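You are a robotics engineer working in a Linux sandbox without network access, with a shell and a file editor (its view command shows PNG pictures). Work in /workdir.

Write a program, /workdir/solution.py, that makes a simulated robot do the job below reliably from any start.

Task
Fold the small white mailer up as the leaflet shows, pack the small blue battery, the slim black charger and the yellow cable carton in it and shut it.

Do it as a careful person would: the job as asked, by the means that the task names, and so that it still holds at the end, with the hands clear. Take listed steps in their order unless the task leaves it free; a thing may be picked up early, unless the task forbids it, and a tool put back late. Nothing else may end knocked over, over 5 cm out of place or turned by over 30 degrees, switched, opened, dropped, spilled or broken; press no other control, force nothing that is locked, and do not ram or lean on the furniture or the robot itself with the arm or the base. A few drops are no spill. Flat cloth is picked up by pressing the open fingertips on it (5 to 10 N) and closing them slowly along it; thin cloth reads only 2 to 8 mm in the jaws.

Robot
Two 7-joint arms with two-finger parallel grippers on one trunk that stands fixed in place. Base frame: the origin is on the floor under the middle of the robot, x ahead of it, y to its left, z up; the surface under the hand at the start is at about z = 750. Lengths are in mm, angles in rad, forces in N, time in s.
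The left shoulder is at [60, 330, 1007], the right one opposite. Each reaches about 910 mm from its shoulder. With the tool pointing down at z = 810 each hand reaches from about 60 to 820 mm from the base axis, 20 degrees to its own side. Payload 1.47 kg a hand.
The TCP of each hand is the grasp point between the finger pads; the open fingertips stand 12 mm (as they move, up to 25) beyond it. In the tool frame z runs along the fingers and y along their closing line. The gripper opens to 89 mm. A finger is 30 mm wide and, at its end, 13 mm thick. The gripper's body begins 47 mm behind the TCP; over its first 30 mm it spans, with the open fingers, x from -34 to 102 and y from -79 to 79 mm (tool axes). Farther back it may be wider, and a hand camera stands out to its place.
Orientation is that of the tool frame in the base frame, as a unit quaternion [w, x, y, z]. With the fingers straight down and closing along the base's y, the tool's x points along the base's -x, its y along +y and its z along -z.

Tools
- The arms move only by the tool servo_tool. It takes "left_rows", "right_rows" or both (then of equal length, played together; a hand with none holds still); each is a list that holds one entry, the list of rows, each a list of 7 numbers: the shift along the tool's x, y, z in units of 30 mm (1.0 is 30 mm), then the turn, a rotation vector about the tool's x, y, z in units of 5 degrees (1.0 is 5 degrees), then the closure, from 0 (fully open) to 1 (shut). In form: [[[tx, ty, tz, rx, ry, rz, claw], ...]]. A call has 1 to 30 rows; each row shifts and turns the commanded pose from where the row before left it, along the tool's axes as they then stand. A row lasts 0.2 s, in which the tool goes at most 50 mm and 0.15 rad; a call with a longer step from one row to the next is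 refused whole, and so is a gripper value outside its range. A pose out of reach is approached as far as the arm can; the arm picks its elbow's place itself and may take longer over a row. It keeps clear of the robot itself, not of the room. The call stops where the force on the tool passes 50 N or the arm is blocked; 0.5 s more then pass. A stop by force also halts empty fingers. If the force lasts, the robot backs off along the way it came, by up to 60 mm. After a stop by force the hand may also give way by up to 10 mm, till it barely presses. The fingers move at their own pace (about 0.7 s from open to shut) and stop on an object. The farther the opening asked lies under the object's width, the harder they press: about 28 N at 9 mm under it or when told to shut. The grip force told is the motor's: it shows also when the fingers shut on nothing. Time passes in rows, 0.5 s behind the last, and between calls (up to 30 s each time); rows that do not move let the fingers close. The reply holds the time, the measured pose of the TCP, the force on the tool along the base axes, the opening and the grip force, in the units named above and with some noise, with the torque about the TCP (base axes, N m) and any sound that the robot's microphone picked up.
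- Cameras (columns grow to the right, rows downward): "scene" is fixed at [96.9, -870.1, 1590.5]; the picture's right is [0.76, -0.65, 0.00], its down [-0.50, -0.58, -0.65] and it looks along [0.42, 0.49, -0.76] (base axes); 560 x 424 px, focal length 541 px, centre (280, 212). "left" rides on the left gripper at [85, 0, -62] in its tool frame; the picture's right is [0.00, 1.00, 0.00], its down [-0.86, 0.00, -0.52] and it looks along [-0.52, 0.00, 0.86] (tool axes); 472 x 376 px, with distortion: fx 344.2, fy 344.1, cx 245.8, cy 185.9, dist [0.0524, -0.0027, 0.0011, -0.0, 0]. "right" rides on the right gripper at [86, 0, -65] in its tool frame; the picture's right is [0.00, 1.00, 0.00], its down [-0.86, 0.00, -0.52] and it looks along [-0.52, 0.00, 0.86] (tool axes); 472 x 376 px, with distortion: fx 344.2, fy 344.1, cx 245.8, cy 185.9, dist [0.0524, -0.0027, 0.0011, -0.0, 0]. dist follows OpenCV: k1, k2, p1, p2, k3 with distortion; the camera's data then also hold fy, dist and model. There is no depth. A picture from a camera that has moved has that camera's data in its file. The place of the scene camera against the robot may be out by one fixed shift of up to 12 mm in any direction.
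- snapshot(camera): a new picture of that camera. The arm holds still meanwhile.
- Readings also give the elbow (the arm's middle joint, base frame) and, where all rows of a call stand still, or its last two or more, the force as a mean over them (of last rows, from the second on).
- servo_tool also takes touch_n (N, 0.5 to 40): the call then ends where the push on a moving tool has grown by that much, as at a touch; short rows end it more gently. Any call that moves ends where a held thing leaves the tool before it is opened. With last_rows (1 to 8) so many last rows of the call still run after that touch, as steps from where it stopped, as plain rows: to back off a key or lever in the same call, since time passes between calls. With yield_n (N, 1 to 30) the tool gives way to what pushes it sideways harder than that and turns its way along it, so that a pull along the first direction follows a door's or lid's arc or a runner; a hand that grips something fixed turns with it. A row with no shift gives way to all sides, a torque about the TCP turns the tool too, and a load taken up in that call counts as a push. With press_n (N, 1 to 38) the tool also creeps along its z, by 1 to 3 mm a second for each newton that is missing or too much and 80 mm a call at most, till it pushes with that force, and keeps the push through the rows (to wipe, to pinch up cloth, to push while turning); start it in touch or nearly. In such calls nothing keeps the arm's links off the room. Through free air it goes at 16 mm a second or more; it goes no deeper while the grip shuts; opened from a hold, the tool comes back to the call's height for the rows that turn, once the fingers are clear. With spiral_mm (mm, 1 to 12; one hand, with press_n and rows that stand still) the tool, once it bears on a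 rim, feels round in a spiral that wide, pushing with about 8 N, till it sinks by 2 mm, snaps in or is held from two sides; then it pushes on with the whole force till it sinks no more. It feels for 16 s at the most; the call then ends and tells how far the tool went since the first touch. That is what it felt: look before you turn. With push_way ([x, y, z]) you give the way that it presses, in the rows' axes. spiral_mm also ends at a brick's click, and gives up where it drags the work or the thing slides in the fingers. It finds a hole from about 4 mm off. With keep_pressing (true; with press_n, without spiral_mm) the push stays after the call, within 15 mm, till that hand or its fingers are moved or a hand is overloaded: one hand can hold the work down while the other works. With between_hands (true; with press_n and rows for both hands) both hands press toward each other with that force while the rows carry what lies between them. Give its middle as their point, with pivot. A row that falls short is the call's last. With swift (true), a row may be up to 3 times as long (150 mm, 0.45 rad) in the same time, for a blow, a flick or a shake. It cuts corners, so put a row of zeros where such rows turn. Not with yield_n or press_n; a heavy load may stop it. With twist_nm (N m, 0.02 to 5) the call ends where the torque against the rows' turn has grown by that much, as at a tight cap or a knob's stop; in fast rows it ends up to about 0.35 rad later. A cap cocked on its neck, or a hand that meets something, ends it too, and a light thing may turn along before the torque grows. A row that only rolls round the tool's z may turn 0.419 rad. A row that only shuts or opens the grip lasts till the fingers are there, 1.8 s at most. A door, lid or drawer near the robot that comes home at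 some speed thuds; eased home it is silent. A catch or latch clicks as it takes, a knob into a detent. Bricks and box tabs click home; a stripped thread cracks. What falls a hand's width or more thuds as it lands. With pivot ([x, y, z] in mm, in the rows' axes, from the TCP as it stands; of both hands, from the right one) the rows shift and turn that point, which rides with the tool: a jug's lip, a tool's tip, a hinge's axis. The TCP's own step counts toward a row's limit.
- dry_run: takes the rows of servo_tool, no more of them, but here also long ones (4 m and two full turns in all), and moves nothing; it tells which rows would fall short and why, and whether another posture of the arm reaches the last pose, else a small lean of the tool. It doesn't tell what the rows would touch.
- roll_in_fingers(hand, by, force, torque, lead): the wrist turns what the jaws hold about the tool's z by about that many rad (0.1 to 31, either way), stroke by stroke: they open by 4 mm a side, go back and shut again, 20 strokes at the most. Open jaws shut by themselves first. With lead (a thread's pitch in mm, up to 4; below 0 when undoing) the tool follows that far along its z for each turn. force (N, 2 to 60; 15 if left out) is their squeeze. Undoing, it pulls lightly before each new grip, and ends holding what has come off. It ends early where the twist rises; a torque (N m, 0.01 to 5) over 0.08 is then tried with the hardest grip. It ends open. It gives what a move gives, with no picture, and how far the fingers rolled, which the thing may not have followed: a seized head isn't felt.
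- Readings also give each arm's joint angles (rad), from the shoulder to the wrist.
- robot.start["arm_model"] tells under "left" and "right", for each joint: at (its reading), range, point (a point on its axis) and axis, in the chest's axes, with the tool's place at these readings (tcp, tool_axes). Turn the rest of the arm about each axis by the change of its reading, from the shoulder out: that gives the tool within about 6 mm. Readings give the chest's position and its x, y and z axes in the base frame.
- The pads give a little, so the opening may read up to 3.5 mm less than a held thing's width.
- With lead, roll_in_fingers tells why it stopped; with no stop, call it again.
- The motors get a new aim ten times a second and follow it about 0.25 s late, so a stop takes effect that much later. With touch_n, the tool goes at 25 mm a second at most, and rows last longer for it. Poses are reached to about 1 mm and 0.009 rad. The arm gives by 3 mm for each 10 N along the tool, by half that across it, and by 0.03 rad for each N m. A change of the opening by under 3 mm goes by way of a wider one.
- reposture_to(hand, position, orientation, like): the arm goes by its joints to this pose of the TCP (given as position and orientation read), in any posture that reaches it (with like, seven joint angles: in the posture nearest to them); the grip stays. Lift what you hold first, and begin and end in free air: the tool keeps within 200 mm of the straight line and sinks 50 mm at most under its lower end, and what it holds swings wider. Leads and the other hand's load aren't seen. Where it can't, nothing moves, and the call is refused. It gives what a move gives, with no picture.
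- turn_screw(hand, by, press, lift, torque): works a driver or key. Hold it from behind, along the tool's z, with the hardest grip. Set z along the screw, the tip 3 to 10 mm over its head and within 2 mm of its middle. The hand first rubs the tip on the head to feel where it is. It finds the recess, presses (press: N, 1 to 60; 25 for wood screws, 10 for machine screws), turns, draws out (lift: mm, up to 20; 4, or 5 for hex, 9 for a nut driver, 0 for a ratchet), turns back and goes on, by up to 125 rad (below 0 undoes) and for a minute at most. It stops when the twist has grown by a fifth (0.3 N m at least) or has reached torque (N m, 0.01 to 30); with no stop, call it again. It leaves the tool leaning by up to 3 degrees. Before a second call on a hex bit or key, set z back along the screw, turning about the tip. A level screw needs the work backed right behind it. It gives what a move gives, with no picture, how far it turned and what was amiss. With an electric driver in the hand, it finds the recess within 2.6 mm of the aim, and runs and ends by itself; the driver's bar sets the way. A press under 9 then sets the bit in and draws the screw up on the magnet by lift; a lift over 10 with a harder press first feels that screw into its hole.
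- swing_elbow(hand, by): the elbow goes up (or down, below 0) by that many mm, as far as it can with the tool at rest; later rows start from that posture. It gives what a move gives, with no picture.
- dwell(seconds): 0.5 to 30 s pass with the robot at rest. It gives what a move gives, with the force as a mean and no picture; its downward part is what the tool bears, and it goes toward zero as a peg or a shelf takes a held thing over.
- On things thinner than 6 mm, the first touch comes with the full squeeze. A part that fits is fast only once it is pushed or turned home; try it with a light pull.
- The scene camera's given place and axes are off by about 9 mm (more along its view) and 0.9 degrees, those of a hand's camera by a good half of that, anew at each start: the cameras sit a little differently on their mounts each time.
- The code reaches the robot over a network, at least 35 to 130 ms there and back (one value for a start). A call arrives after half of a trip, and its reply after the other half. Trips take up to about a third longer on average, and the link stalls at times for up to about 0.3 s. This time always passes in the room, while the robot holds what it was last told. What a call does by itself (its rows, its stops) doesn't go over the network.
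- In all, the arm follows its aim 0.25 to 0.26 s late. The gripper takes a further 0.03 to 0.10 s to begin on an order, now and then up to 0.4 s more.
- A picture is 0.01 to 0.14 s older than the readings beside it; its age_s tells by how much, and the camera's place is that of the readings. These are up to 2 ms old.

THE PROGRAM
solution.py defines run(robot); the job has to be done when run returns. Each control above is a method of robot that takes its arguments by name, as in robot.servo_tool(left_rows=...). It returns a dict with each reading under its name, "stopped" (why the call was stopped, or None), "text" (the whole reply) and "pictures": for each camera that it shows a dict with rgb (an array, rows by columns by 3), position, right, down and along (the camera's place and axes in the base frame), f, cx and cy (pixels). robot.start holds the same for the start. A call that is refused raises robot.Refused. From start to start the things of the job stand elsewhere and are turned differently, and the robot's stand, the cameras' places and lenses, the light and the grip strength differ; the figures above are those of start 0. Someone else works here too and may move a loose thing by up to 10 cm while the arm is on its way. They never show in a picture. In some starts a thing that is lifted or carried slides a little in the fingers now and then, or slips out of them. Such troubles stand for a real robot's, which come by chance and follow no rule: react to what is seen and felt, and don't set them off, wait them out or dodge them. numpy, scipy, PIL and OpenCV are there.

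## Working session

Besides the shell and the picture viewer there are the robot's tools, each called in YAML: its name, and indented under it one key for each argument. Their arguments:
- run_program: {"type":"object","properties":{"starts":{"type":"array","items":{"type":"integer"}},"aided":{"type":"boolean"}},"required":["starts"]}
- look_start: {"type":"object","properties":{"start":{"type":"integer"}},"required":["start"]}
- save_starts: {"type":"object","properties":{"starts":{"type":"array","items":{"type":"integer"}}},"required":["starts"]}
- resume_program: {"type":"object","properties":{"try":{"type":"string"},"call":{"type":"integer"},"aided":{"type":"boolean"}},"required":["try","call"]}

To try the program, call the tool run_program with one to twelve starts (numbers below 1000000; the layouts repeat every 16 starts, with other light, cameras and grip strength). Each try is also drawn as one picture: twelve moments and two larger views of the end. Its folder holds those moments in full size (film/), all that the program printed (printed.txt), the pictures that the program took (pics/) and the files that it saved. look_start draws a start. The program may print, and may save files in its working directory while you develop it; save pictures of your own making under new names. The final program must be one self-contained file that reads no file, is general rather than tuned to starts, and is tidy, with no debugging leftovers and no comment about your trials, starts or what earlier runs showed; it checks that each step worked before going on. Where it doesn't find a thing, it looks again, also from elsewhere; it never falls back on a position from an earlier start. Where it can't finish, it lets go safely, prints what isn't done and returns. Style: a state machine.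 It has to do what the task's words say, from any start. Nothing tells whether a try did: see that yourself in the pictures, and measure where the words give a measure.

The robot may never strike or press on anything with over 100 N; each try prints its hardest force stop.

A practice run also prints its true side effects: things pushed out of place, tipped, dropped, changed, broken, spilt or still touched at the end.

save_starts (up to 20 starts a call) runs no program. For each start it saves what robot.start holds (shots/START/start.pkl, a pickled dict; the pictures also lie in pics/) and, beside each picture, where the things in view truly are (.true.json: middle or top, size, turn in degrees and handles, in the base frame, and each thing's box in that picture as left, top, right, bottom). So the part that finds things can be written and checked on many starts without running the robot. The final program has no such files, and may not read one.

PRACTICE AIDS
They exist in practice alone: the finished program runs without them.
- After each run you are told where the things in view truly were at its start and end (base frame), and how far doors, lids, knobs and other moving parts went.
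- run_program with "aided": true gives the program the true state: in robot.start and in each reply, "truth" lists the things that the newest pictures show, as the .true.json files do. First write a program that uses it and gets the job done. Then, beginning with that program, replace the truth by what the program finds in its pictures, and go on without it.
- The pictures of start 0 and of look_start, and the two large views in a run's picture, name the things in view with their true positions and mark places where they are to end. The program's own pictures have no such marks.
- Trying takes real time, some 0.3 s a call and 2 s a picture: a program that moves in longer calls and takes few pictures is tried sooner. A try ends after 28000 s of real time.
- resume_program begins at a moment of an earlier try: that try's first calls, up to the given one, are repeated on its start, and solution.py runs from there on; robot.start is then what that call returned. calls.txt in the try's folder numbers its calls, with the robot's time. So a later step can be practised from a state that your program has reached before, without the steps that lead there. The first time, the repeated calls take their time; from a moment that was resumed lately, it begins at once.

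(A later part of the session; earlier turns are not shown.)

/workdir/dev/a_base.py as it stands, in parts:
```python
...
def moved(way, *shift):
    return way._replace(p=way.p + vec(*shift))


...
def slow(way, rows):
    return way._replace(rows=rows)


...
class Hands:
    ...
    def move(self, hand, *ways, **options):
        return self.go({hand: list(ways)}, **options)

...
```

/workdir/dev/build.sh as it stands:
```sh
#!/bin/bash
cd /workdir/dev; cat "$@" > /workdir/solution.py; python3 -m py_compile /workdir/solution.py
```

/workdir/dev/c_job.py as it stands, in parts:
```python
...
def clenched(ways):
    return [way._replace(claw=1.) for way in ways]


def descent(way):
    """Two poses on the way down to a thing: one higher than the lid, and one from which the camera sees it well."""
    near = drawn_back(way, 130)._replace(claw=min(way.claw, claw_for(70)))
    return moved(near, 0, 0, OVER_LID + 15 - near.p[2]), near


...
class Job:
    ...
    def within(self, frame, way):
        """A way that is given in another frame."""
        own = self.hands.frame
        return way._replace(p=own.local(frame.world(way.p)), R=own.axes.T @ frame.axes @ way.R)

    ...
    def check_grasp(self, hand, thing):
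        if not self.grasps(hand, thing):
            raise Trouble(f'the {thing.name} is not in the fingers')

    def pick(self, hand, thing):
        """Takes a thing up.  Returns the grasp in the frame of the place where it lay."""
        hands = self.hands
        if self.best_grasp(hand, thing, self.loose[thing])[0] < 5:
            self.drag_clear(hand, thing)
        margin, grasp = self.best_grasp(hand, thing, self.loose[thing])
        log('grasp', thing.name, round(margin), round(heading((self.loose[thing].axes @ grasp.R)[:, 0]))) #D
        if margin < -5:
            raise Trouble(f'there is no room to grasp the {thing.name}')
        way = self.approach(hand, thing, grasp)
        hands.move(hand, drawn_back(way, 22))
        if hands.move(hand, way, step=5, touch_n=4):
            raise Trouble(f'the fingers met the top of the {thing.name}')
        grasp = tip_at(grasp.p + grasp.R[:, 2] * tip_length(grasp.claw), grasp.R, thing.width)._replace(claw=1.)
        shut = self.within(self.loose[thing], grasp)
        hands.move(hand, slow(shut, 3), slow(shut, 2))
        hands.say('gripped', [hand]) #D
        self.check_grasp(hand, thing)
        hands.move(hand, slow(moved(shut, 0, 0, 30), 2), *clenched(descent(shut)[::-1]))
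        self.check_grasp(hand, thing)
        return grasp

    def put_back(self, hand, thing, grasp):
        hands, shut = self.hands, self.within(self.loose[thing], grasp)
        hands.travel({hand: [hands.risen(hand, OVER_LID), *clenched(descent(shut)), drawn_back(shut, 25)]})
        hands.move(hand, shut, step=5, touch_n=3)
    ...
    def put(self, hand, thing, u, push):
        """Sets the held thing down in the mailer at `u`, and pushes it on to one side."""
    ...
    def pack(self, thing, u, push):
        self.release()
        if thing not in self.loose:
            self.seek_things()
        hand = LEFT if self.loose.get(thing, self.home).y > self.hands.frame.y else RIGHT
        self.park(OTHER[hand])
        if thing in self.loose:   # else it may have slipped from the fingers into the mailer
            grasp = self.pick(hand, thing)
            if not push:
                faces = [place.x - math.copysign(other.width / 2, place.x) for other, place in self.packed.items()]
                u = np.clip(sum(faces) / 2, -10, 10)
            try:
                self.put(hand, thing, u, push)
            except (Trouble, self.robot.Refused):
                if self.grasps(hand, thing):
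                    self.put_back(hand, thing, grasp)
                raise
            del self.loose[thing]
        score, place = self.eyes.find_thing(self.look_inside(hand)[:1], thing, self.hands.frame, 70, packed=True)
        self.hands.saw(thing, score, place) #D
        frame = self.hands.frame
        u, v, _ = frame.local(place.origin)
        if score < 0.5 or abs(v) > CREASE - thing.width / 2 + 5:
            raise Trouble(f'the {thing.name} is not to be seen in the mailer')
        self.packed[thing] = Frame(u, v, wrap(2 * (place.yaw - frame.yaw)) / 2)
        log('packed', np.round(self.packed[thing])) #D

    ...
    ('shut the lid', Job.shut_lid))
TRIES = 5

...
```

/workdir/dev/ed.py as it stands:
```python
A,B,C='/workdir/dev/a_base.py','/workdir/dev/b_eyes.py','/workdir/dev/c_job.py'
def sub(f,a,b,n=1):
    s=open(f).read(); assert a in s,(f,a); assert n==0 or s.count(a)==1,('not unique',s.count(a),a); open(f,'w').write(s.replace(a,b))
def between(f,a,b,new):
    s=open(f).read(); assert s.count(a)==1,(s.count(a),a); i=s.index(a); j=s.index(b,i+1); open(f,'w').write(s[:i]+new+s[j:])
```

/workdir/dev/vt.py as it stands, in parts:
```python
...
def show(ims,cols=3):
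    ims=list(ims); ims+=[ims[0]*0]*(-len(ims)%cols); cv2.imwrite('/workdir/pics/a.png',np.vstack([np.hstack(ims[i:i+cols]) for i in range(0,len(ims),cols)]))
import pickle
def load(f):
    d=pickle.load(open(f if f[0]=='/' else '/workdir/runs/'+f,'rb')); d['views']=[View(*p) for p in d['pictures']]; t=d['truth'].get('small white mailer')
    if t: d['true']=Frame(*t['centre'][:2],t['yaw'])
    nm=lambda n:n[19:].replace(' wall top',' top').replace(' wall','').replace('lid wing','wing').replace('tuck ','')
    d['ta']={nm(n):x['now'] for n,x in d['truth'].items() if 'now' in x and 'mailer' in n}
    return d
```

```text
truly, at the start (base frame, mm): small white mailer middle [480.0, -29.0, 751.0], turned -63.0 degrees; small blue battery middle [563.0, 220.0, 759.0], turned 41.0 degrees; small white mailer inside top [484.0, -27.0, 753.0], turned -63.0 degrees; slim black charger middle [561.0, -391.0, 758.0], turned 63.0 degrees; yellow cable carton middle [655.0, -299.0, 758.0], turned 7.0 degrees; small white mailer right inner wall middle [565.0, -198.0, 751.0], turned to -0.0 degrees (shut 90.0, open 0.0); small white mailer right wall top middle [550.0, -167.0, 751.0], turned to -0.0 degrees (shut 90.0, open 0.0); small white mailer left wall top middle [411.0, 109.0, 751.0], turned to -0.0 degrees (shut 90.0, open 0.0); small white mailer left inner wall middle [396.0, 140.0, 751.0], turned to -0.0 degrees (shut 90.0, open 0.0); small white mailer left outer wall middle [426.0, 78.0, 751.0], turned to -0.0 degrees (shut 90.0, open 0.0); small white mailer left front ear middle [359.0, 30.0, 751.0], turned to -0.0 degrees (shut 90.0, open 0.0); small white mailer right outer wall middle [534.0, -136.0, 751.0], turned to -0.0 degrees (shut 90.0, open 0.0); small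 white mailer right front ear middle [456.0, -162.0, 751.0], turned to -0.0 degrees (shut 90.0, open 0.0); small white mailer left back ear middle [505.0, 104.0, 751.0], turned to 0.0 degrees (shut 90.0, open 0.0); small white mailer front wall middle [406.0, -66.0, 751.0], turned to 0.0 degrees (shut 90.0, open 0.0); small white mailer right back ear middle [601.0, -89.0, 751.0], turned to 0.0 degrees (shut 90.0, open 0.0)
truly, at the end (base frame, mm): small white mailer left wall top middle [374.0, 39.0, 815.0], turned to 87.4 degrees (shut 90.0, open 0.0); small white mailer left outer wall middle [374.0, 42.0, 783.0], turned to 89.5 degrees (shut 90.0, open 0.0); small white mailer left lid wing middle [377.0, 31.0, 789.0], turned to 89.1 degrees (shut 90.0, open 0.0); small white mailer left inner wall middle [374.0, 35.0, 784.0], turned to 91.9 degrees (shut 90.0, open 0.0); small white mailer left front ear middle [342.0, 39.0, 784.0], turned to 89.4 degrees (shut 90.0, open 0.0); small white mailer right wall top middle [372.0, -131.0, 815.0], turned to 86.6 degrees (shut 90.0, open 0.0); small white mailer lid middle [375.0, -46.0, 812.0], turned to 92.9 degrees (shut 90.0, open 0.0); small white mailer right outer wall middle [371.0, -135.0, 783.0], turned to 89.5 degrees (shut 90.0, open 0.0); small white mailer right lid wing middle [375.0, -123.0, 789.0], turned to 90.1 degrees (shut 90.0, open 0.0); small white mailer right inner wall middle [372.0, -128.0, 784.0], turned to 92.7 degrees (shut 90.0, open 0.0); small white mailer right front ear middle [339.0, -131.0, 784.0], turned to 89.6 degrees (shut 90.0, open 0.0); small white mailer back wall middle [425.0, -47.0, 783.0], turned to 89.7 degrees (shut 90.0, open 0.0); small white mailer tuck flap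 middle [325.0, -45.0, 782.0], turned to 86.4 degrees (shut 90.0, open 0.0); small white mailer front wall middle [318.0, -45.0, 782.0], turned to 83.4 degrees (shut 90.0, open 0.0); mailer leaflet middle [595.0, -655.0, 883.0], turned -90.0 degrees
truly, parts that move: small white mailer right inner wall turns from 90 (shut) to 0 (open) degrees: -0 at the start, -0.1 to 106.9 on the way, 92.7 at the end; small white mailer right wall top turns from 90 (shut) to 0 (open) degrees: -0 at the start, -1.2 to 95.6 on the way, 86.6 at the end; small white mailer left wall top turns from 90 (shut) to 0 (open) degrees: -0 at the start, -0.1 to 96.3 on the way, 87.4 at the end; small white mailer left inner wall turns from 90 (shut) to 0 (open) degrees: -0 at the start, -0 to 108.1 on the way, 91.9 at the end; small white mailer left outer wall turns from 90 (shut) to 0 (open) degrees: -0 at the start, -0 to 90.7 on the way, 89.5 at the end; small white mailer left front ear turns from 90 (shut) to 0 (open) degrees: -0 at the start, -0 to 172 on the way, 89.4 at the end; small white mailer right outer wall turns from 90 (shut) to 0 (open) degrees: -0 at the start, -0 to 90.7 on the way, 89.5 at the end; small white mailer right front ear turns from 90 (shut) to 0 (open) degrees: -0 at the start, -1.2 to 172 on the way, 89.6 at the end
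Trouble in "pack the cable carton": the arm stopped (stopped (right hand): the held thing left the tool; the commanded pose is now the measured one)
Trouble in "pack the cable carton": the yellow cable carton is not in the fingers
Trouble in "pack the battery": the small blue battery is not in the fingers
The mailer is folded, packed and shut.

start 116: the program ran to its end; ended at 756 s after 386 calls; force stops 0; side effects: none; picture: runs/078_start116/film.png
truly, at the start (base frame, mm): small white mailer middle [515.0, 186.0, 751.0], turned 159.0 degrees; small blue battery middle [636.0, 347.0, 759.0], turned -174.0 degrees; small white mailer inside top [513.0, 182.0, 753.0], turned 159.0 degrees; slim black charger middle [627.0, -95.0, 758.0], turned -134.0 degrees; yellow cable carton middle [627.0, -180.0, 758.0], turned -80.0 degrees; small white mailer left lid wing middle [549.0, -3.0, 751.0], turned to 0.0 degrees (shut 90.0, open 0.0); small white mailer right outer wall middle [403.0, 229.0, 751.0], turned to -0.0 degrees (shut 90.0, open 0.0); small white mailer tuck flap middle [427.0, -40.0, 751.0], turned to -0.0 degrees (shut 90.0, open 0.0); small white mailer right wall top middle [370.0, 242.0, 751.0], turned to -0.0 degrees (shut 90.0, open 0.0); small white mailer lid middle [455.0, 33.0, 751.0], turned to -0.0 degrees (shut 90.0, open 0.0); small white mailer right inner wall middle [339.0, 254.0, 751.0], turned to -0.0 degrees (shut 90.0, open 0.0); small white mailer right back ear middle [385.0, 149.0, 751.0], turned to 0.0 degrees (shut 90.0, open 0.0); small white mailer right front ear middle [444.0, 301.0, 751.0], turned to -0.0 degrees (shut 90.0, open 0.0); small white mailer left back ear middle [586.0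, 71.0, 751.0], turned to 0.0 degrees (shut 90.0, open 0.0); small white mailer back wall middle [485.0, 108.0, 751.0], turned to -0.0 degrees (shut 90.0, open 0.0); small white mailer front wall middle [545.0, 263.0, 751.0], turned to -0.0 degrees (shut 90.0, open 0.0)
truly, at the end (base frame, mm): small white mailer left wall top middle [378.0, 177.0, 815.0], turned to 86.8 degrees (shut 90.0, open 0.0); small white mailer left outer wall middle [378.0, 180.0, 783.0], turned to 89.5 degrees (shut 90.0, open 0.0); small white mailer left lid wing middle [382.0, 169.0, 789.0], turned to 89.5 degrees (shut 90.0, open 0.0); small white mailer left inner wall middle [378.0, 173.0, 784.0], turned to 92.5 degrees (shut 90.0, open 0.0); small white mailer left front ear middle [346.0, 177.0, 784.0], turned to 89.4 degrees (shut 90.0, open 0.0); small white mailer right wall top middle [377.0, 6.0, 814.0], turned to 90.5 degrees (shut 90.0, open 0.0); small white mailer lid middle [380.0, 91.0, 812.0], turned to 93.3 degrees (shut 90.0, open 0.0); small white mailer right outer wall middle [376.0, 3.0, 783.0], turned to 89.5 degrees (shut 90.0, open 0.0); small white mailer right lid wing middle [380.0, 14.0, 789.0], turned to 90.3 degrees (shut 90.0, open 0.0); small white mailer right front ear middle [344.0, 7.0, 784.0], turned to 89.5 degrees (shut 90.0, open 0.0); small white mailer right inner wall middle [377.0, 10.0, 784.0], turned to 88.8 degrees (shut 90.0, open 0.0); small white mailer back wall middle [429.0, 91.0, 783.0], turned to 89.3 degrees (shut 90.0, open 0.0); small white mailer tuck flap middle [329.0, 92.0, 782.0], turned to 85.9 degrees (shut 90.0, open 0.0); small white mailer front wall middle [322.0, 92.0, 782.0], turned to 83.7 degrees (shut 90.0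, open 0.0); mailer leaflet middle [588.0, -470.0, 883.0], turned -91.0 degrees
truly, parts that move: small white mailer left lid wing turns from 90 (shut) to 0 (open) degrees: 0 at the start, 0 to 172 on the way, 89.5 at the end; small white mailer right outer wall turns from 90 (shut) to 0 (open) degrees: -0 at the start, -0 to 90.6 on the way, 89.5 at the end; small white mailer tuck flap turns from 90 (shut) to 0 (open) degrees: -0 at the start, -0.2 to 114.4 on the way, 85.9 at the end; small white mailer right wall top turns from 90 (shut) to 0 (open) degrees: -0 at the start, -1.2 to 96.1 on the way, 90.5 at the end; small white mailer lid turns from 90 (shut) to 0 (open) degrees: -0 at the start, -5.7 to 93.4 on the way, 93.3 at the end; small white mailer right inner wall turns from 90 (shut) to 0 (open) degrees: -0 at the start, -0.1 to 101.3 on the way, 88.8 at the end; small white mailer right back ear turns from 90 (shut) to 0 (open) degrees: 0 at the start, -43.9 to 172 on the way, 89.4 at the end; small white mailer right front ear turns from 90 (shut) to 0 (open) degrees: -0 at the start, -30.6 to 172 on the way, 89.5 at the end
Trouble in "pack the battery": the small blue battery is not in the fingers
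Trouble in "pack the battery": the arm stopped (stopped (left hand): the held thing left the tool; the commanded pose is now the measured one)
Trouble in "pack the battery": the arm stopped (stopped (left hand): the held thing left the tool; the commanded pose is now the measured one)
The mailer is folded, packed and shut.
```

```bash
cd /workdir && ls runs/078_start80/pics | tail -4 && cat > dev/sheet.py <<'E'
"""sheet.py 078 : the last look into the box and the last picture of each try"""
import sys,glob,json,cv2,numpy as np
ims=[]
for r in sorted(glob.glob(f'/workdir/runs/{sys.argv[1]}_*'),key=lambda r:int(r.split('start')[1])):
    fs=sorted(f for f in glob.glob(r+'/pics/*.png') if 'scene' not in f); down=[f for f in fs if json.load(open(f[:-4]+'.json'))['along'][2]<-0.97]
    a=cv2.imread(down[-1])[90:330,96:396]; b=cv2.imread(fs[-1])[70:310,156:336]
    im=np.hstack([a,b]); cv2.putText(im,r.split('start')[1],(4,20),0,.7,(0,255,255),2); ims.append(im)
ims+=[ims[0]*0]*(-len(ims)%3); cv2.imwrite('/workdir/pics/a.png',np.vstack([np.hstack(ims[i:i+3]) for i in range(0,len(ims),3)]))
E
python3 dev/sheet.py 078
```

```text
362_right.json
362_right.png
392_left.json
392_left.png
```

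View /workdir/pics/a.png

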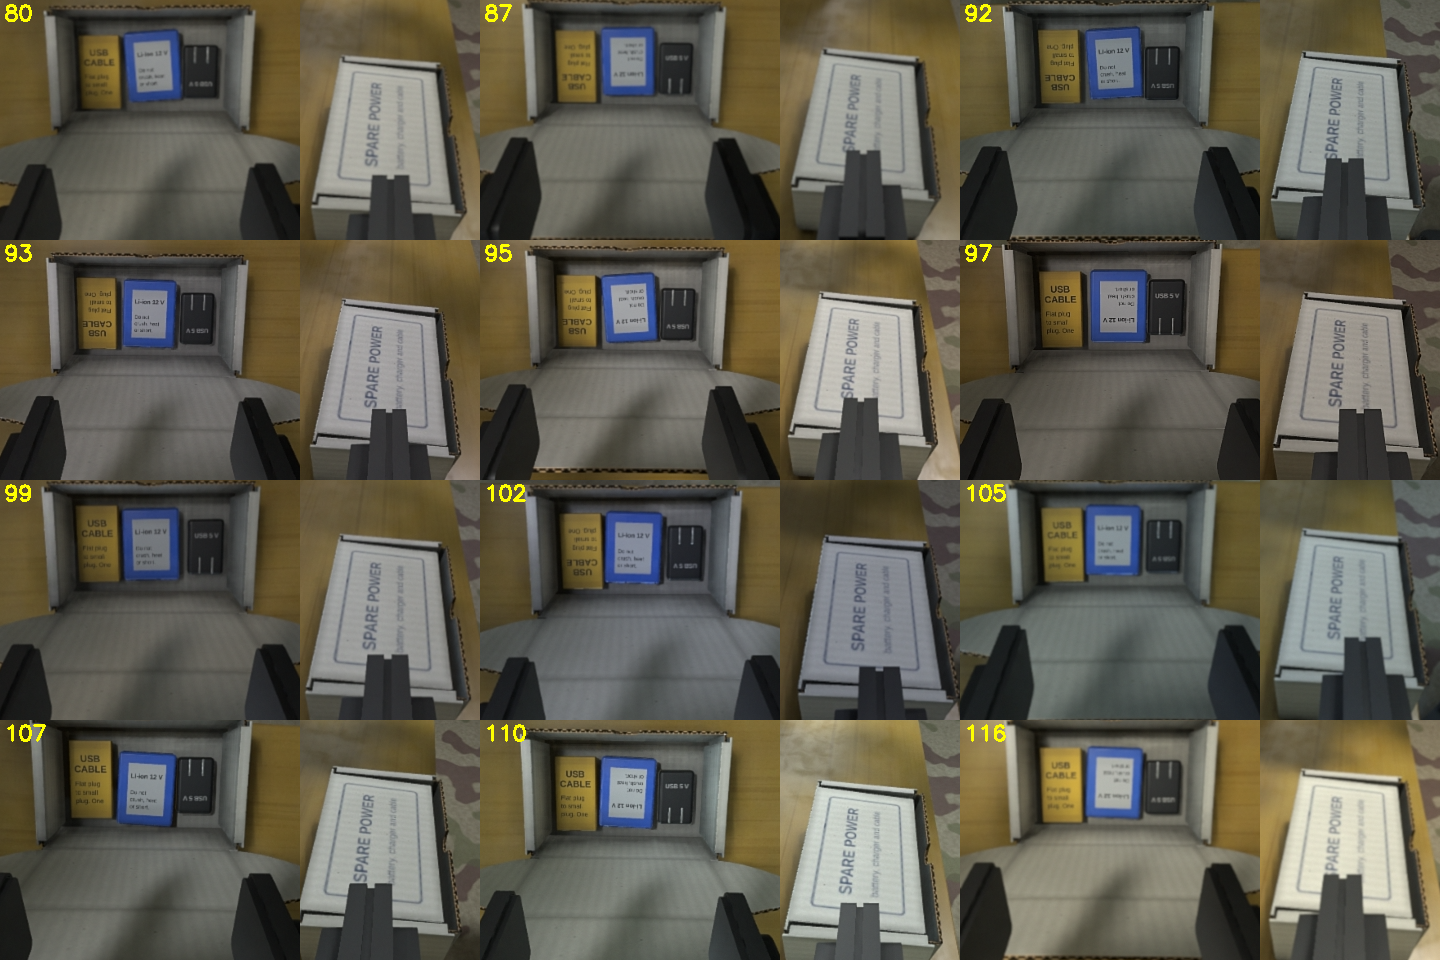

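```bash
cd /workdir && PYTHONPATH=dev python3 - <<'E'
from ed import *
sub(C,"TRIES = 5","TRIES = 8")
sub(C,'''    def pick(self, hand, thing):
        """Takes a thing up.  Returns''','''    def pick(self, hand, thing):
        """Grasps a thing.  Returns''')
sub(C,"""        self.check_grasp(hand, thing)
        hands.move(hand, slow(moved(shut, 0, 0, 30), 2), *clenched(descent(shut)[::-1]))
        self.check_grasp(hand, thing)
        return grasp
""","""        self.check_grasp(hand, thing)
        return grasp

    def lift(self, hand, thing, grasp):
        shut = self.within(self.loose[thing], grasp)
        self.hands.move(hand, slow(moved(shut, 0, 0, 30), 2), *clenched(descent(shut)[::-1]))
        self.check_grasp(hand, thing)
""")
sub(C,"""            try:
                self.put(hand, thing, u, push)""","""            try:
                self.lift(hand, thing, grasp)
                self.put(hand, thing, u, push)""")
E
dev/build.sh a_base.py b_eyes.py c_job.py
```

```text
(no output)
```

run_program:
  starts: [99,105,129,130,133,134,136,137,138,139,141,143]
  aided: true

```text
start 99: the program ran to its end; ended at 680 s after 339 calls; force stops 0; side effects: none; picture: runs/079_start99/film.png
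truly, at the start (base frame, mm): small white mailer middle [473.0, -58.0, 751.0], turned -69.0 degrees; small blue battery middle [569.0, 198.0, 759.0], turned -42.0 degrees; small white mailer inside top [477.0, -56.0, 753.0], turned -69.0 degrees; slim black charger middle [677.0, -167.0, 758.0], turned -6.0 degrees; yellow cable carton middle [684.0, -325.0, 758.0], turned -42.0 degrees; small white mailer left inner wall middle [404.0, 118.0, 751.0], turned to -0.0 degrees (shut 90.0, open 0.0); small white mailer left wall top middle [417.0, 86.0, 751.0], turned to -0.0 degrees (shut 90.0, open 0.0); small white mailer left outer wall middle [429.0, 54.0, 751.0], turned to -0.0 degrees (shut 90.0, open 0.0); small white mailer left back ear middle [510.0, 72.0, 751.0], turned to 0.0 degrees (shut 90.0, open 0.0); small white mailer left front ear middle [358.0, 13.0, 751.0], turned to -0.0 degrees (shut 90.0, open 0.0); small white mailer left lid wing middle [590.0, 95.0, 751.0], turned to 0.0 degrees (shut 90.0, open 0.0); small white mailer right front ear middle [436.0, -188.0, 751.0], turned to -0.0 degrees (shut 90.0, open 0.0); small white mailer back wall middle [551.0, -27.0, 751.0], turned to -0.0 degrees (shut 90.0, open 0.0); small white mailer right outer wall middle [517.0, -170.0, 751.0], turned to -0.0 degrees (shut 90.0, open 0.0); small white mailer right wall top middle [530.0, -202.0, 751.0], turned to -0.0 degrees (shut 90.0, open 0.0); small white mailer front wall middle [396.0, -88.0, 751.0], turned to 0.0 degrees (shut 90.0, open 0.0)
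truly, at the end (base frame, mm): small white mailer left wall top middle [383.0, 39.0, 815.0], turned to 86.2 degrees (shut 90.0, open 0.0); small white mailer left outer wall middle [383.0, 43.0, 783.0], turned to 89.5 degrees (shut 90.0, open 0.0); small white mailer left lid wing middle [387.0, 31.0, 789.0], turned to 89.8 degrees (shut 90.0, open 0.0); small white mailer left inner wall middle [383.0, 35.0, 784.0], turned to 93.1 degrees (shut 90.0, open 0.0); small white mailer left front ear middle [351.0, 39.0, 784.0], turned to 89.4 degrees (shut 90.0, open 0.0); small white mailer right wall top middle [381.0, -131.0, 814.0], turned to 92.3 degrees (shut 90.0, open 0.0); small white mailer lid middle [385.0, -46.0, 812.0], turned to 93.4 degrees (shut 90.0, open 0.0); small white mailer right outer wall middle [381.0, -135.0, 783.0], turned to 89.5 degrees (shut 90.0, open 0.0); small white mailer right lid wing middle [385.0, -123.0, 789.0], turned to 90.2 degrees (shut 90.0, open 0.0); small white mailer right inner wall middle [381.0, -127.0, 784.0], turned to 87.0 degrees (shut 90.0, open 0.0); small white mailer right front ear middle [349.0, -131.0, 784.0], turned to 89.5 degrees (shut 90.0, open 0.0); small white mailer back wall middle [434.0, -46.0, 783.0], turned to 89.2 degrees (shut 90.0, open 0.0); small white mailer tuck flap middle [334.0, -46.0, 782.0], turned to 85.8 degrees (shut 90.0, open 0.0); small white mailer front wall middle [328.0, -45.0, 783.0], turned to 84.3 degrees (shut 90.0, open 0.0); mailer leaflet middle [601.0, -613.0, 883.0], turned -95.0 degrees
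truly, parts that move: small white mailer left inner wall turns from 90 (shut) to 0 (open) degrees: -0 at the start, -0 to 102 on the way, 93.1 at the end; small white mailer left wall top turns from 90 (shut) to 0 (open) degrees: -0 at the start, -0 to 96 on the way, 86.2 at the end; small white mailer left outer wall turns from 90 (shut) to 0 (open) degrees: -0 at the start, -0 to 90.7 on the way, 89.5 at the end; small white mailer left back ear turns from 90 (shut) to 0 (open) degrees: 0 at the start, -43.8 to 172 on the way, 89.4 at the end; small white mailer left front ear turns from 90 (shut) to 0 (open) degrees: -0 at the start, -0 to 172 on the way, 89.4 at the end; small white mailer left lid wing turns from 90 (shut) to 0 (open) degrees: 0 at the start, 0 to 172 on the way, 89.8 at the end; small white mailer right front ear turns from 90 (shut) to 0 (open) degrees: -0 at the start, -0.3 to 172 on the way, 89.5 at the end; small white mailer back wall turns from 90 (shut) to 0 (open) degrees: -0 at the start, -0 to 153.5 on the way, 89.2 at the end
The mailer is folded, packed and shut.

start 105: the program ran to its end; ended at 719 s after 339 calls; force stops 0; side effects: none; picture: runs/079_start105/film.png
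truly, at the start (base frame, mm): small white mailer middle [613.0, 115.0, 751.0], turned 3.0 degrees; small blue battery middle [635.0, 436.0, 759.0], turned 129.0 degrees; small white mailer inside top [613.0, 119.0, 753.0], turned 3.0 degrees; slim black charger middle [742.0, -61.0, 758.0], turned -30.0 degrees; yellow cable carton middle [733.0, -169.0, 758.0], turned 28.0 degrees; small white mailer left lid wing middle [504.0, 273.0, 751.0], turned to 0.0 degrees (shut 90.0, open 0.0); small white mailer left back ear middle [501.0, 190.0, 751.0], turned to 0.0 degrees (shut 90.0, open 0.0); small white mailer lid middle [603.0, 280.0, 751.0], turned to -0.0 degrees (shut 90.0, open 0.0); small white mailer left wall top middle [459.0, 106.0, 751.0], turned to -0.0 degrees (shut 90.0, open 0.0); small white mailer back wall middle [608.0, 198.0, 751.0], turned to -0.0 degrees (shut 90.0, open 0.0); small white mailer left outer wall middle [494.0, 108.0, 751.0], turned to -0.0 degrees (shut 90.0, open 0.0); small white mailer tuck flap middle [599.0, 357.0, 751.0], turned to -0.0 degrees (shut 90.0, open 0.0); small white mailer left inner wall middle [425.0, 104.0, 751.0], turned to -0.0 degrees (shut 90.0, open 0.0); small white mailer right lid wing middle [703.0, 285.0, 751.0], turned to 0.0 degrees (shut 90.0, open 0.0); small white mailer left front ear middle [511.0, 28.0, 751.0], turned to -0.0 degrees (shut 90.0, open 0.0); small white mailer right back ear middle [716.0, 203.0, 751.0], turned to 0.0 degrees (shut 90.0, open 0.0)
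truly, at the end (base frame, mm): small white mailer left wall top middle [452.0, 172.0, 814.0], turned to 92.3 degrees (shut 90.0, open 0.0); small white mailer left outer wall middle [452.0, 175.0, 783.0], turned to 89.5 degrees (shut 90.0, open 0.0); small white mailer left lid wing middle [455.0, 163.0, 789.0], turned to 90.9 degrees (shut 90.0, open 0.0); small white mailer left inner wall middle [452.0, 168.0, 784.0], turned to 87.0 degrees (shut 90.0, open 0.0); small white mailer left front ear middle [420.0, 172.0, 784.0], turned to 89.5 degrees (shut 90.0, open 0.0); small white mailer right wall top middle [449.0, 1.0, 814.0], turned to 92.4 degrees (shut 90.0, open 0.0); small white mailer lid middle [453.0, 87.0, 812.0], turned to 93.5 degrees (shut 90.0, open 0.0); small white mailer right outer wall middle [449.0, -2.0, 783.0], turned to 89.5 degrees (shut 90.0, open 0.0); small white mailer right lid wing middle [453.0, 10.0, 789.0], turned to 91.0 degrees (shut 90.0, open 0.0); small white mailer right back ear middle [478.0, 1.0, 782.0], turned to 89.4 degrees (shut 90.0, open 0.0); small white mailer right inner wall middle [449.0, 5.0, 784.0], turned to 87.0 degrees (shut 90.0, open 0.0); small white mailer right front ear middle [417.0, 2.0, 784.0], turned to 89.5 degrees (shut 90.0, open 0.0); small white mailer back wall middle [502.0, 86.0, 783.0], turned to 89.1 degrees (shut 90.0, open 0.0); small white mailer tuck flap middle [402.0, 87.0, 782.0], turned to 85.7 degrees (shut 90.0, open 0.0); small white mailer front wall middle [396.0, 88.0, 783.0], turned to 84.3 degrees (shut 90.0, open 0.0); mailer leaflet middle [689.0, -444.0, 883.0], turned -88.0 degrees
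truly, parts that move: small white mailer left lid wing turns from 90 (shut) to 0 (open) degrees: 0 at the start, 0 to 172 on the way, 90.9 at the end; small white mailer left back ear turns from 90 (shut) to 0 (open) degrees: 0 at the start, -38.2 to 172 on the way, 89.4 at the end; small white mailer lid turns from 90 (shut) to 0 (open) degrees: -0 at the start, -9 to 93.6 on the way, 93.5 at the end; small white mailer left wall top turns from 90 (shut) to 0 (open) degrees: -0 at the start, -0 to 95.9 on the way, 92.3 at the end; small white mailer back wall turns from 90 (shut) to 0 (open) degrees: -0 at the start, -0 to 151.8 on the way, 89.1 at the end; small white mailer left outer wall turns from 90 (shut) to 0 (open) degrees: -0 at the start, -0 to 90.7 on the way, 89.5 at the end; small white mailer tuck flap turns from 90 (shut) to 0 (open) degrees: -0 at the start, -0.9 to 110.1 on the way, 85.7 at the end; small white mailer left inner wall turns from 90 (shut) to 0 (open) degrees: -0 at the start, -0 to 104.4 on the way, 87 at the end
The mailer is folded, packed and shut.

start 129: the program ran to its end; ended at 762 s after 363 calls; force stops 0; side effects: none; picture: runs/079_start129/film.png
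truly, at the start (base frame, mm): small white mailer middle [592.0, -20.0, 751.0], turned 159.0 degrees; small blue battery middle [719.0, 205.0, 759.0], turned -171.0 degrees; small white mailer inside top [591.0, -24.0, 753.0], turned 159.0 degrees; slim black charger middle [636.0, -304.0, 758.0], turned 56.0 degrees; yellow cable carton middle [799.0, -206.0, 758.0], turned -159.0 degrees; small white mailer tuck flap middle [507.0, -247.0, 751.0], turned to -0.0 degrees (shut 90.0, open 0.0); small white mailer lid middle [534.0, -174.0, 751.0], turned to -0.0 degrees (shut 90.0, open 0.0); small white mailer right lid wing middle [440.0, -138.0, 751.0], turned to 0.0 degrees (shut 90.0, open 0.0); small white mailer back wall middle [563.0, -98.0, 751.0], turned to -0.0 degrees (shut 90.0, open 0.0); small white mailer right back ear middle [463.0, -58.0, 751.0], turned to 0.0 degrees (shut 90.0, open 0.0); small white mailer left lid wing middle [628.0, -209.0, 751.0], turned to 0.0 degrees (shut 90.0, open 0.0); small white mailer left back ear middle [664.0, -135.0, 751.0], turned to 0.0 degrees (shut 90.0, open 0.0); small white mailer right outer wall middle [480.0, 22.0, 751.0], turned to -0.0 degrees (shut 90.0, open 0.0); small white mailer right inner wall middle [416.0, 47.0, 751.0], turned to -0.0 degrees (shut 90.0, open 0.0); small white mailer right wall top middle [448.0, 35.0, 751.0], turned to -0.0 degrees (shut 90.0, open 0.0); small white mailer right front ear middle [521.0, 94.0, 751.0], turned to -0.0 degrees (shut 90.0, open 0.0)
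truly, at the end (base frame, mm): small white mailer left wall top middle [436.0, 95.0, 815.0], turned to 90.1 degrees (shut 90.0, open 0.0); small white mailer left outer wall middle [436.0, 98.0, 783.0], turned to 89.5 degrees (shut 90.0, open 0.0); small white mailer left lid wing middle [440.0, 86.0, 789.0], turned to 91.1 degrees (shut 90.0, open 0.0); small white mailer left inner wall middle [436.0, 91.0, 784.0], turned to 89.2 degrees (shut 90.0, open 0.0); small white mailer left front ear middle [404.0, 94.0, 784.0], turned to 89.4 degrees (shut 90.0, open 0.0); small white mailer right wall top middle [439.0, -76.0, 814.0], turned to 93.0 degrees (shut 90.0, open 0.0); small white mailer lid middle [441.0, 10.0, 812.0], turned to 93.8 degrees (shut 90.0, open 0.0); small white mailer right outer wall middle [440.0, -79.0, 783.0], turned to 89.5 degrees (shut 90.0, open 0.0); small white mailer right lid wing middle [443.0, -67.0, 789.0], turned to 90.3 degrees (shut 90.0, open 0.0); small white mailer right front ear middle [408.0, -76.0, 784.0], turned to 89.4 degrees (shut 90.0, open 0.0); small white mailer right inner wall middle [439.0, -72.0, 783.0], turned to 86.3 degrees (shut 90.0, open 0.0); small white mailer right back ear middle [469.0, -75.0, 782.0], turned to 89.4 degrees (shut 90.0, open 0.0); small white mailer back wall middle [490.0, 11.0, 783.0], turned to 88.8 degrees (shut 90.0, open 0.0); small white mailer tuck flap middle [390.0, 8.0, 782.0], turned to 85.4 degrees (shut 90.0, open 0.0); small white mailer front wall middle [383.0, 8.0, 783.0], turned to 84.5 degrees (shut 90.0, open 0.0)
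truly, parts that move: small white mailer tuck flap turns from 90 (shut) to 0 (open) degrees: -0 at the start, -1.3 to 112.8 on the way, 85.4 at the end; small white mailer lid turns from 90 (shut) to 0 (open) degrees: -0 at the start, -7.6 to 93.9 on the way, 93.8 at the end; small white mailer right lid wing turns from 90 (shut) to 0 (open) degrees: 0 at the start, 0 to 172 on the way, 90.3 at the end; small white mailer back wall turns from 90 (shut) to 0 (open) degrees: -0 at the start, -0 to 152.9 on the way, 88.8 at the end; small white mailer right back ear turns from 90 (shut) to 0 (open) degrees: 0 at the start, -42.1 to 172 on the way, 89.4 at the end; small white mailer left lid wing turns from 90 (shut) to 0 (open) degrees: 0 at the start, 0 to 172 on the way, 91.1 at the end; small white mailer left back ear turns from 90 (shut) to 0 (open) degrees: 0 at the start, -42.1 to 172 on the way, 89.4 at the end; small white mailer right outer wall turns from 90 (shut) to 0 (open) degrees: -0 at the start, -0 to 90.7 on the way, 89.5 at the end
Trouble in "pack the cable carton": there was nothing under the fingers
The mailer is folded, packed and shut.

start 130: the program ran to its end; ended at 706 s after 347 calls; force stops 0; side effects: none; picture: runs/079_start130/film.png
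truly, at the start (base frame, mm): small white mailer middle [385.0, 43.0, 751.0], turned -105.0 degrees; small blue battery middle [581.0, 199.0, 759.0], turned 66.0 degrees; small white mailer inside top [389.0, 42.0, 753.0], turned -105.0 degrees; slim black charger middle [581.0, -183.0, 758.0], turned 5.0 degrees; yellow cable carton middle [589.0, -277.0, 758.0], turned 8.0 degrees; small white mailer right inner wall middle [337.0, -140.0, 751.0], turned to -0.0 degrees (shut 90.0, open 0.0); small white mailer right wall top middle [346.0, -107.0, 751.0], turned to -0.0 degrees (shut 90.0, open 0.0); small white mailer right back ear middle [437.0, -82.0, 751.0], turned to 0.0 degrees (shut 90.0, open 0.0); small white mailer right outer wall middle [355.0, -73.0, 751.0], turned to -0.0 degrees (shut 90.0, open 0.0); small white mailer left wall top middle [424.0, 192.0, 751.0], turned to -0.0 degrees (shut 90.0, open 0.0); small white mailer left inner wall middle [433.0, 225.0, 751.0], turned to -0.0 degrees (shut 90.0, open 0.0); small white mailer left outer wall middle [415.0, 159.0, 751.0], turned to -0.0 degrees (shut 90.0, open 0.0); small white mailer right lid wing middle [519.0, -96.0, 751.0], turned to 0.0 degrees (shut 90.0, open 0.0); small white mailer left front ear middle [333.0, 167.0, 751.0], turned to -0.0 degrees (shut 90.0, open 0.0); small white mailer left back ear middle [491.0, 126.0, 751.0], turned to 0.0 degrees (shut 90.0, open 0.0); small white mailer right front ear middle [279.0, -41.0, 751.0], turned to -0.0 degrees (shut 90.0, open 0.0)
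truly, at the end (base frame, mm): small white mailer left wall top middle [378.0, 116.0, 815.0], turned to 88.6 degrees (shut 90.0, open 0.0); small white mailer left outer wall middle [378.0, 119.0, 783.0], turned to 89.6 degrees (shut 90.0, open 0.0); small white mailer left lid wing middle [381.0, 107.0, 789.0], turned to 90.2 degrees (shut 90.0, open 0.0); small white mailer left inner wall middle [378.0, 112.0, 784.0], turned to 90.7 degrees (shut 90.0, open 0.0); small white mailer left front ear middle [346.0, 117.0, 784.0], turned to 89.4 degrees (shut 90.0, open 0.0); small white mailer right wall top middle [372.0, -54.0, 814.0], turned to 93.1 degrees (shut 90.0, open 0.0); small white mailer lid middle [377.0, 31.0, 812.0], turned to 92.4 degrees (shut 90.0, open 0.0); small white mailer right outer wall middle [372.0, -58.0, 783.0], turned to 89.6 degrees (shut 90.0, open 0.0); small white mailer right lid wing middle [375.0, -46.0, 789.0], turned to 90.9 degrees (shut 90.0, open 0.0); small white mailer right front ear middle [340.0, -53.0, 784.0], turned to 89.4 degrees (shut 90.0, open 0.0); small white mailer right inner wall middle [372.0, -51.0, 783.0], turned to 86.2 degrees (shut 90.0, open 0.0); small white mailer back wall middle [427.0, 29.0, 783.0], turned to 90.2 degrees (shut 90.0, open 0.0); small white mailer tuck flap middle [327.0, 32.0, 782.0], turned to 86.9 degrees (shut 90.0, open 0.0); small white mailer front wall middle [321.0, 33.0, 783.0], turned to 84.5 degrees (shut 90.0, open 0.0); mailer leaflet middle [591.0, -554.0, 883.0], turned -93.0 degrees
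truly, parts that move: small white mailer right inner wall turns from 90 (shut) to 0 (open) degrees: -0 at the start, -0 to 100.9 on the way, 86.2 at the end; small white mailer right wall top turns from 90 (shut) to 0 (open) degrees: -0 at the start, -1.1 to 95.3 on the way, 93.1 at the end; small white mailer right back ear turns from 90 (shut) to 0 (open) degrees: 0 at the start, -42 to 172 on the way, 89.4 at the end; small white mailer right outer wall turns from 90 (shut) to 0 (open) degrees: -0 at the start, -0.1 to 90.8 on the way, 89.6 at the end; small white mailer left wall top turns from 90 (shut) to 0 (open) degrees: -0 at the start, -0 to 96.2 on the way, 88.6 at the end; small white mailer left inner wall turns from 90 (shut) to 0 (open) degrees: -0 at the start, -0 to 109.3 on the way, 90.7 at the end; small white mailer left outer wall turns from 90 (shut) to 0 (open) degrees: -0 at the start, -0 to 90.7 on the way, 89.6 at the end; small white mailer right lid wing turns from 90 (shut) to 0 (open) degrees: 0 at the start, 0 to 172 on the way, 90.9 at the end
The mailer is folded, packed and shut.

start 133: the program ran to its end; ended at 874 s after 440 calls; force stops 0; side effects: none; picture: runs/079_start133/film.png
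truly, at the start (base frame, mm): small white mailer middle [436.0, 34.0, 751.0], turned -84.0 degrees; small blue battery middle [587.0, 328.0, 759.0], turned -5.0 degrees; small white mailer inside top [440.0, 34.0, 753.0], turned -84.0 degrees; slim black charger middle [631.0, -311.0, 758.0], turned -91.0 degrees; yellow cable carton middle [707.0, -158.0, 758.0], turned -111.0 degrees; small white mailer right inner wall middle [456.0, -154.0, 751.0], turned to -0.0 degrees (shut 90.0, open 0.0); small white mailer right wall top middle [453.0, -120.0, 751.0], turned to -0.0 degrees (shut 90.0, open 0.0); small white mailer right outer wall middle [449.0, -86.0, 751.0], turned to -0.0 degrees (shut 90.0, open 0.0); small white mailer left inner wall middle [417.0, 221.0, 751.0], turned to -0.0 degrees (shut 90.0, open 0.0); small white mailer left wall top middle [420.0, 188.0, 751.0], turned to -0.0 degrees (shut 90.0, open 0.0); small white mailer left outer wall middle [424.0, 153.0, 751.0], turned to -0.0 degrees (shut 90.0, open 0.0); small white mailer right back ear middle [529.0, -65.0, 751.0], turned to 0.0 degrees (shut 90.0, open 0.0); small white mailer left front ear middle [344.0, 132.0, 751.0], turned to -0.0 degrees (shut 90.0, open 0.0); small white mailer right front ear middle [367.0, -82.0, 751.0], turned to -0.0 degrees (shut 90.0, open 0.0); small white mailer left back ear middle [506.0, 149.0, 751.0], turned to 0.0 degrees (shut 90.0, open 0.0); small white mailer right lid wing middle [610.0, -49.0, 751.0], turned to 0.0 degrees (shut 90.0, open 0.0)
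truly, at the end (base frame, mm): small white mailer left wall top middle [389.0, 91.0, 814.0], turned to 94.8 degrees (shut 90.0, open 0.0); small white mailer left outer wall middle [389.0, 94.0, 783.0], turned to 89.6 degrees (shut 90.0, open 0.0); small white mailer left lid wing middle [393.0, 83.0, 789.0], turned to 89.0 degrees (shut 90.0, open 0.0); small white mailer left inner wall middle [389.0, 87.0, 783.0], turned to 84.5 degrees (shut 90.0, open 0.0); small white mailer left front ear middle [358.0, 89.0, 783.0], turned to 89.4 degrees (shut 90.0, open 0.0); small white mailer right wall top middle [396.0, -80.0, 814.0], turned to 94.6 degrees (shut 90.0, open 0.0); small white mailer lid middle [395.0, 6.0, 812.0], turned to 93.0 degrees (shut 90.0, open 0.0); small white mailer right outer wall middle [397.0, -83.0, 783.0], turned to 89.6 degrees (shut 90.0, open 0.0); small white mailer right lid wing middle [399.0, -71.0, 789.0], turned to 90.2 degrees (shut 90.0, open 0.0); small white mailer right front ear middle [365.0, -81.0, 783.0], turned to 89.4 degrees (shut 90.0, open 0.0); small white mailer right inner wall middle [396.0, -76.0, 783.0], turned to 84.7 degrees (shut 90.0, open 0.0); small white mailer back wall middle [445.0, 8.0, 783.0], turned to 89.6 degrees (shut 90.0, open 0.0); small white mailer tuck flap middle [345.0, 4.0, 782.0], turned to 86.3 degrees (shut 90.0, open 0.0); small white mailer front wall middle [339.0, 3.0, 783.0], turned to 85.1 degrees (shut 90.0, open 0.0); mailer leaflet middle [648.0, -570.0, 883.0], turned -91.0 degrees
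truly, parts that move: small white mailer right inner wall turns from 90 (shut) to 0 (open) degrees: -0 at the start, -0 to 108 on the way, 84.7 at the end; small white mailer right wall top turns from 90 (shut) to 0 (open) degrees: -0 at the start, -1.1 to 96.6 on the way, 94.6 at the end; small white mailer right outer wall turns from 90 (shut) to 0 (open) degrees: -0 at the start, -0 to 90.6 on the way, 89.6 at the end; small white mailer left inner wall turns from 90 (shut) to 0 (open) degrees: -0 at the start, -0 to 100.6 on the way, 84.5 at the end; small white mailer left wall top turns from 90 (shut) to 0 (open) degrees: -0 at the start, -0 to 97.5 on the way, 94.8 at the end; small white mailer left outer wall turns from 90 (shut) to 0 (open) degrees: -0 at the start, -0 to 90.5 on the way, 89.6 at the end; small white mailer right back ear turns from 90 (shut) to 0 (open) degrees: 0 at the start, -45.6 to 172 on the way, 89.4 at the end; small white mailer left front ear turns from 90 (shut) to 0 (open) degrees: -0 at the start, -32.7 to 172 on the way, 89.4 at the end
Trouble in "pack the charger": there was nothing under the fingers
Trouble in "shut the lid": the fingers slid off the flap
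Trouble in "shut the lid": the fingers met the top of the front wall
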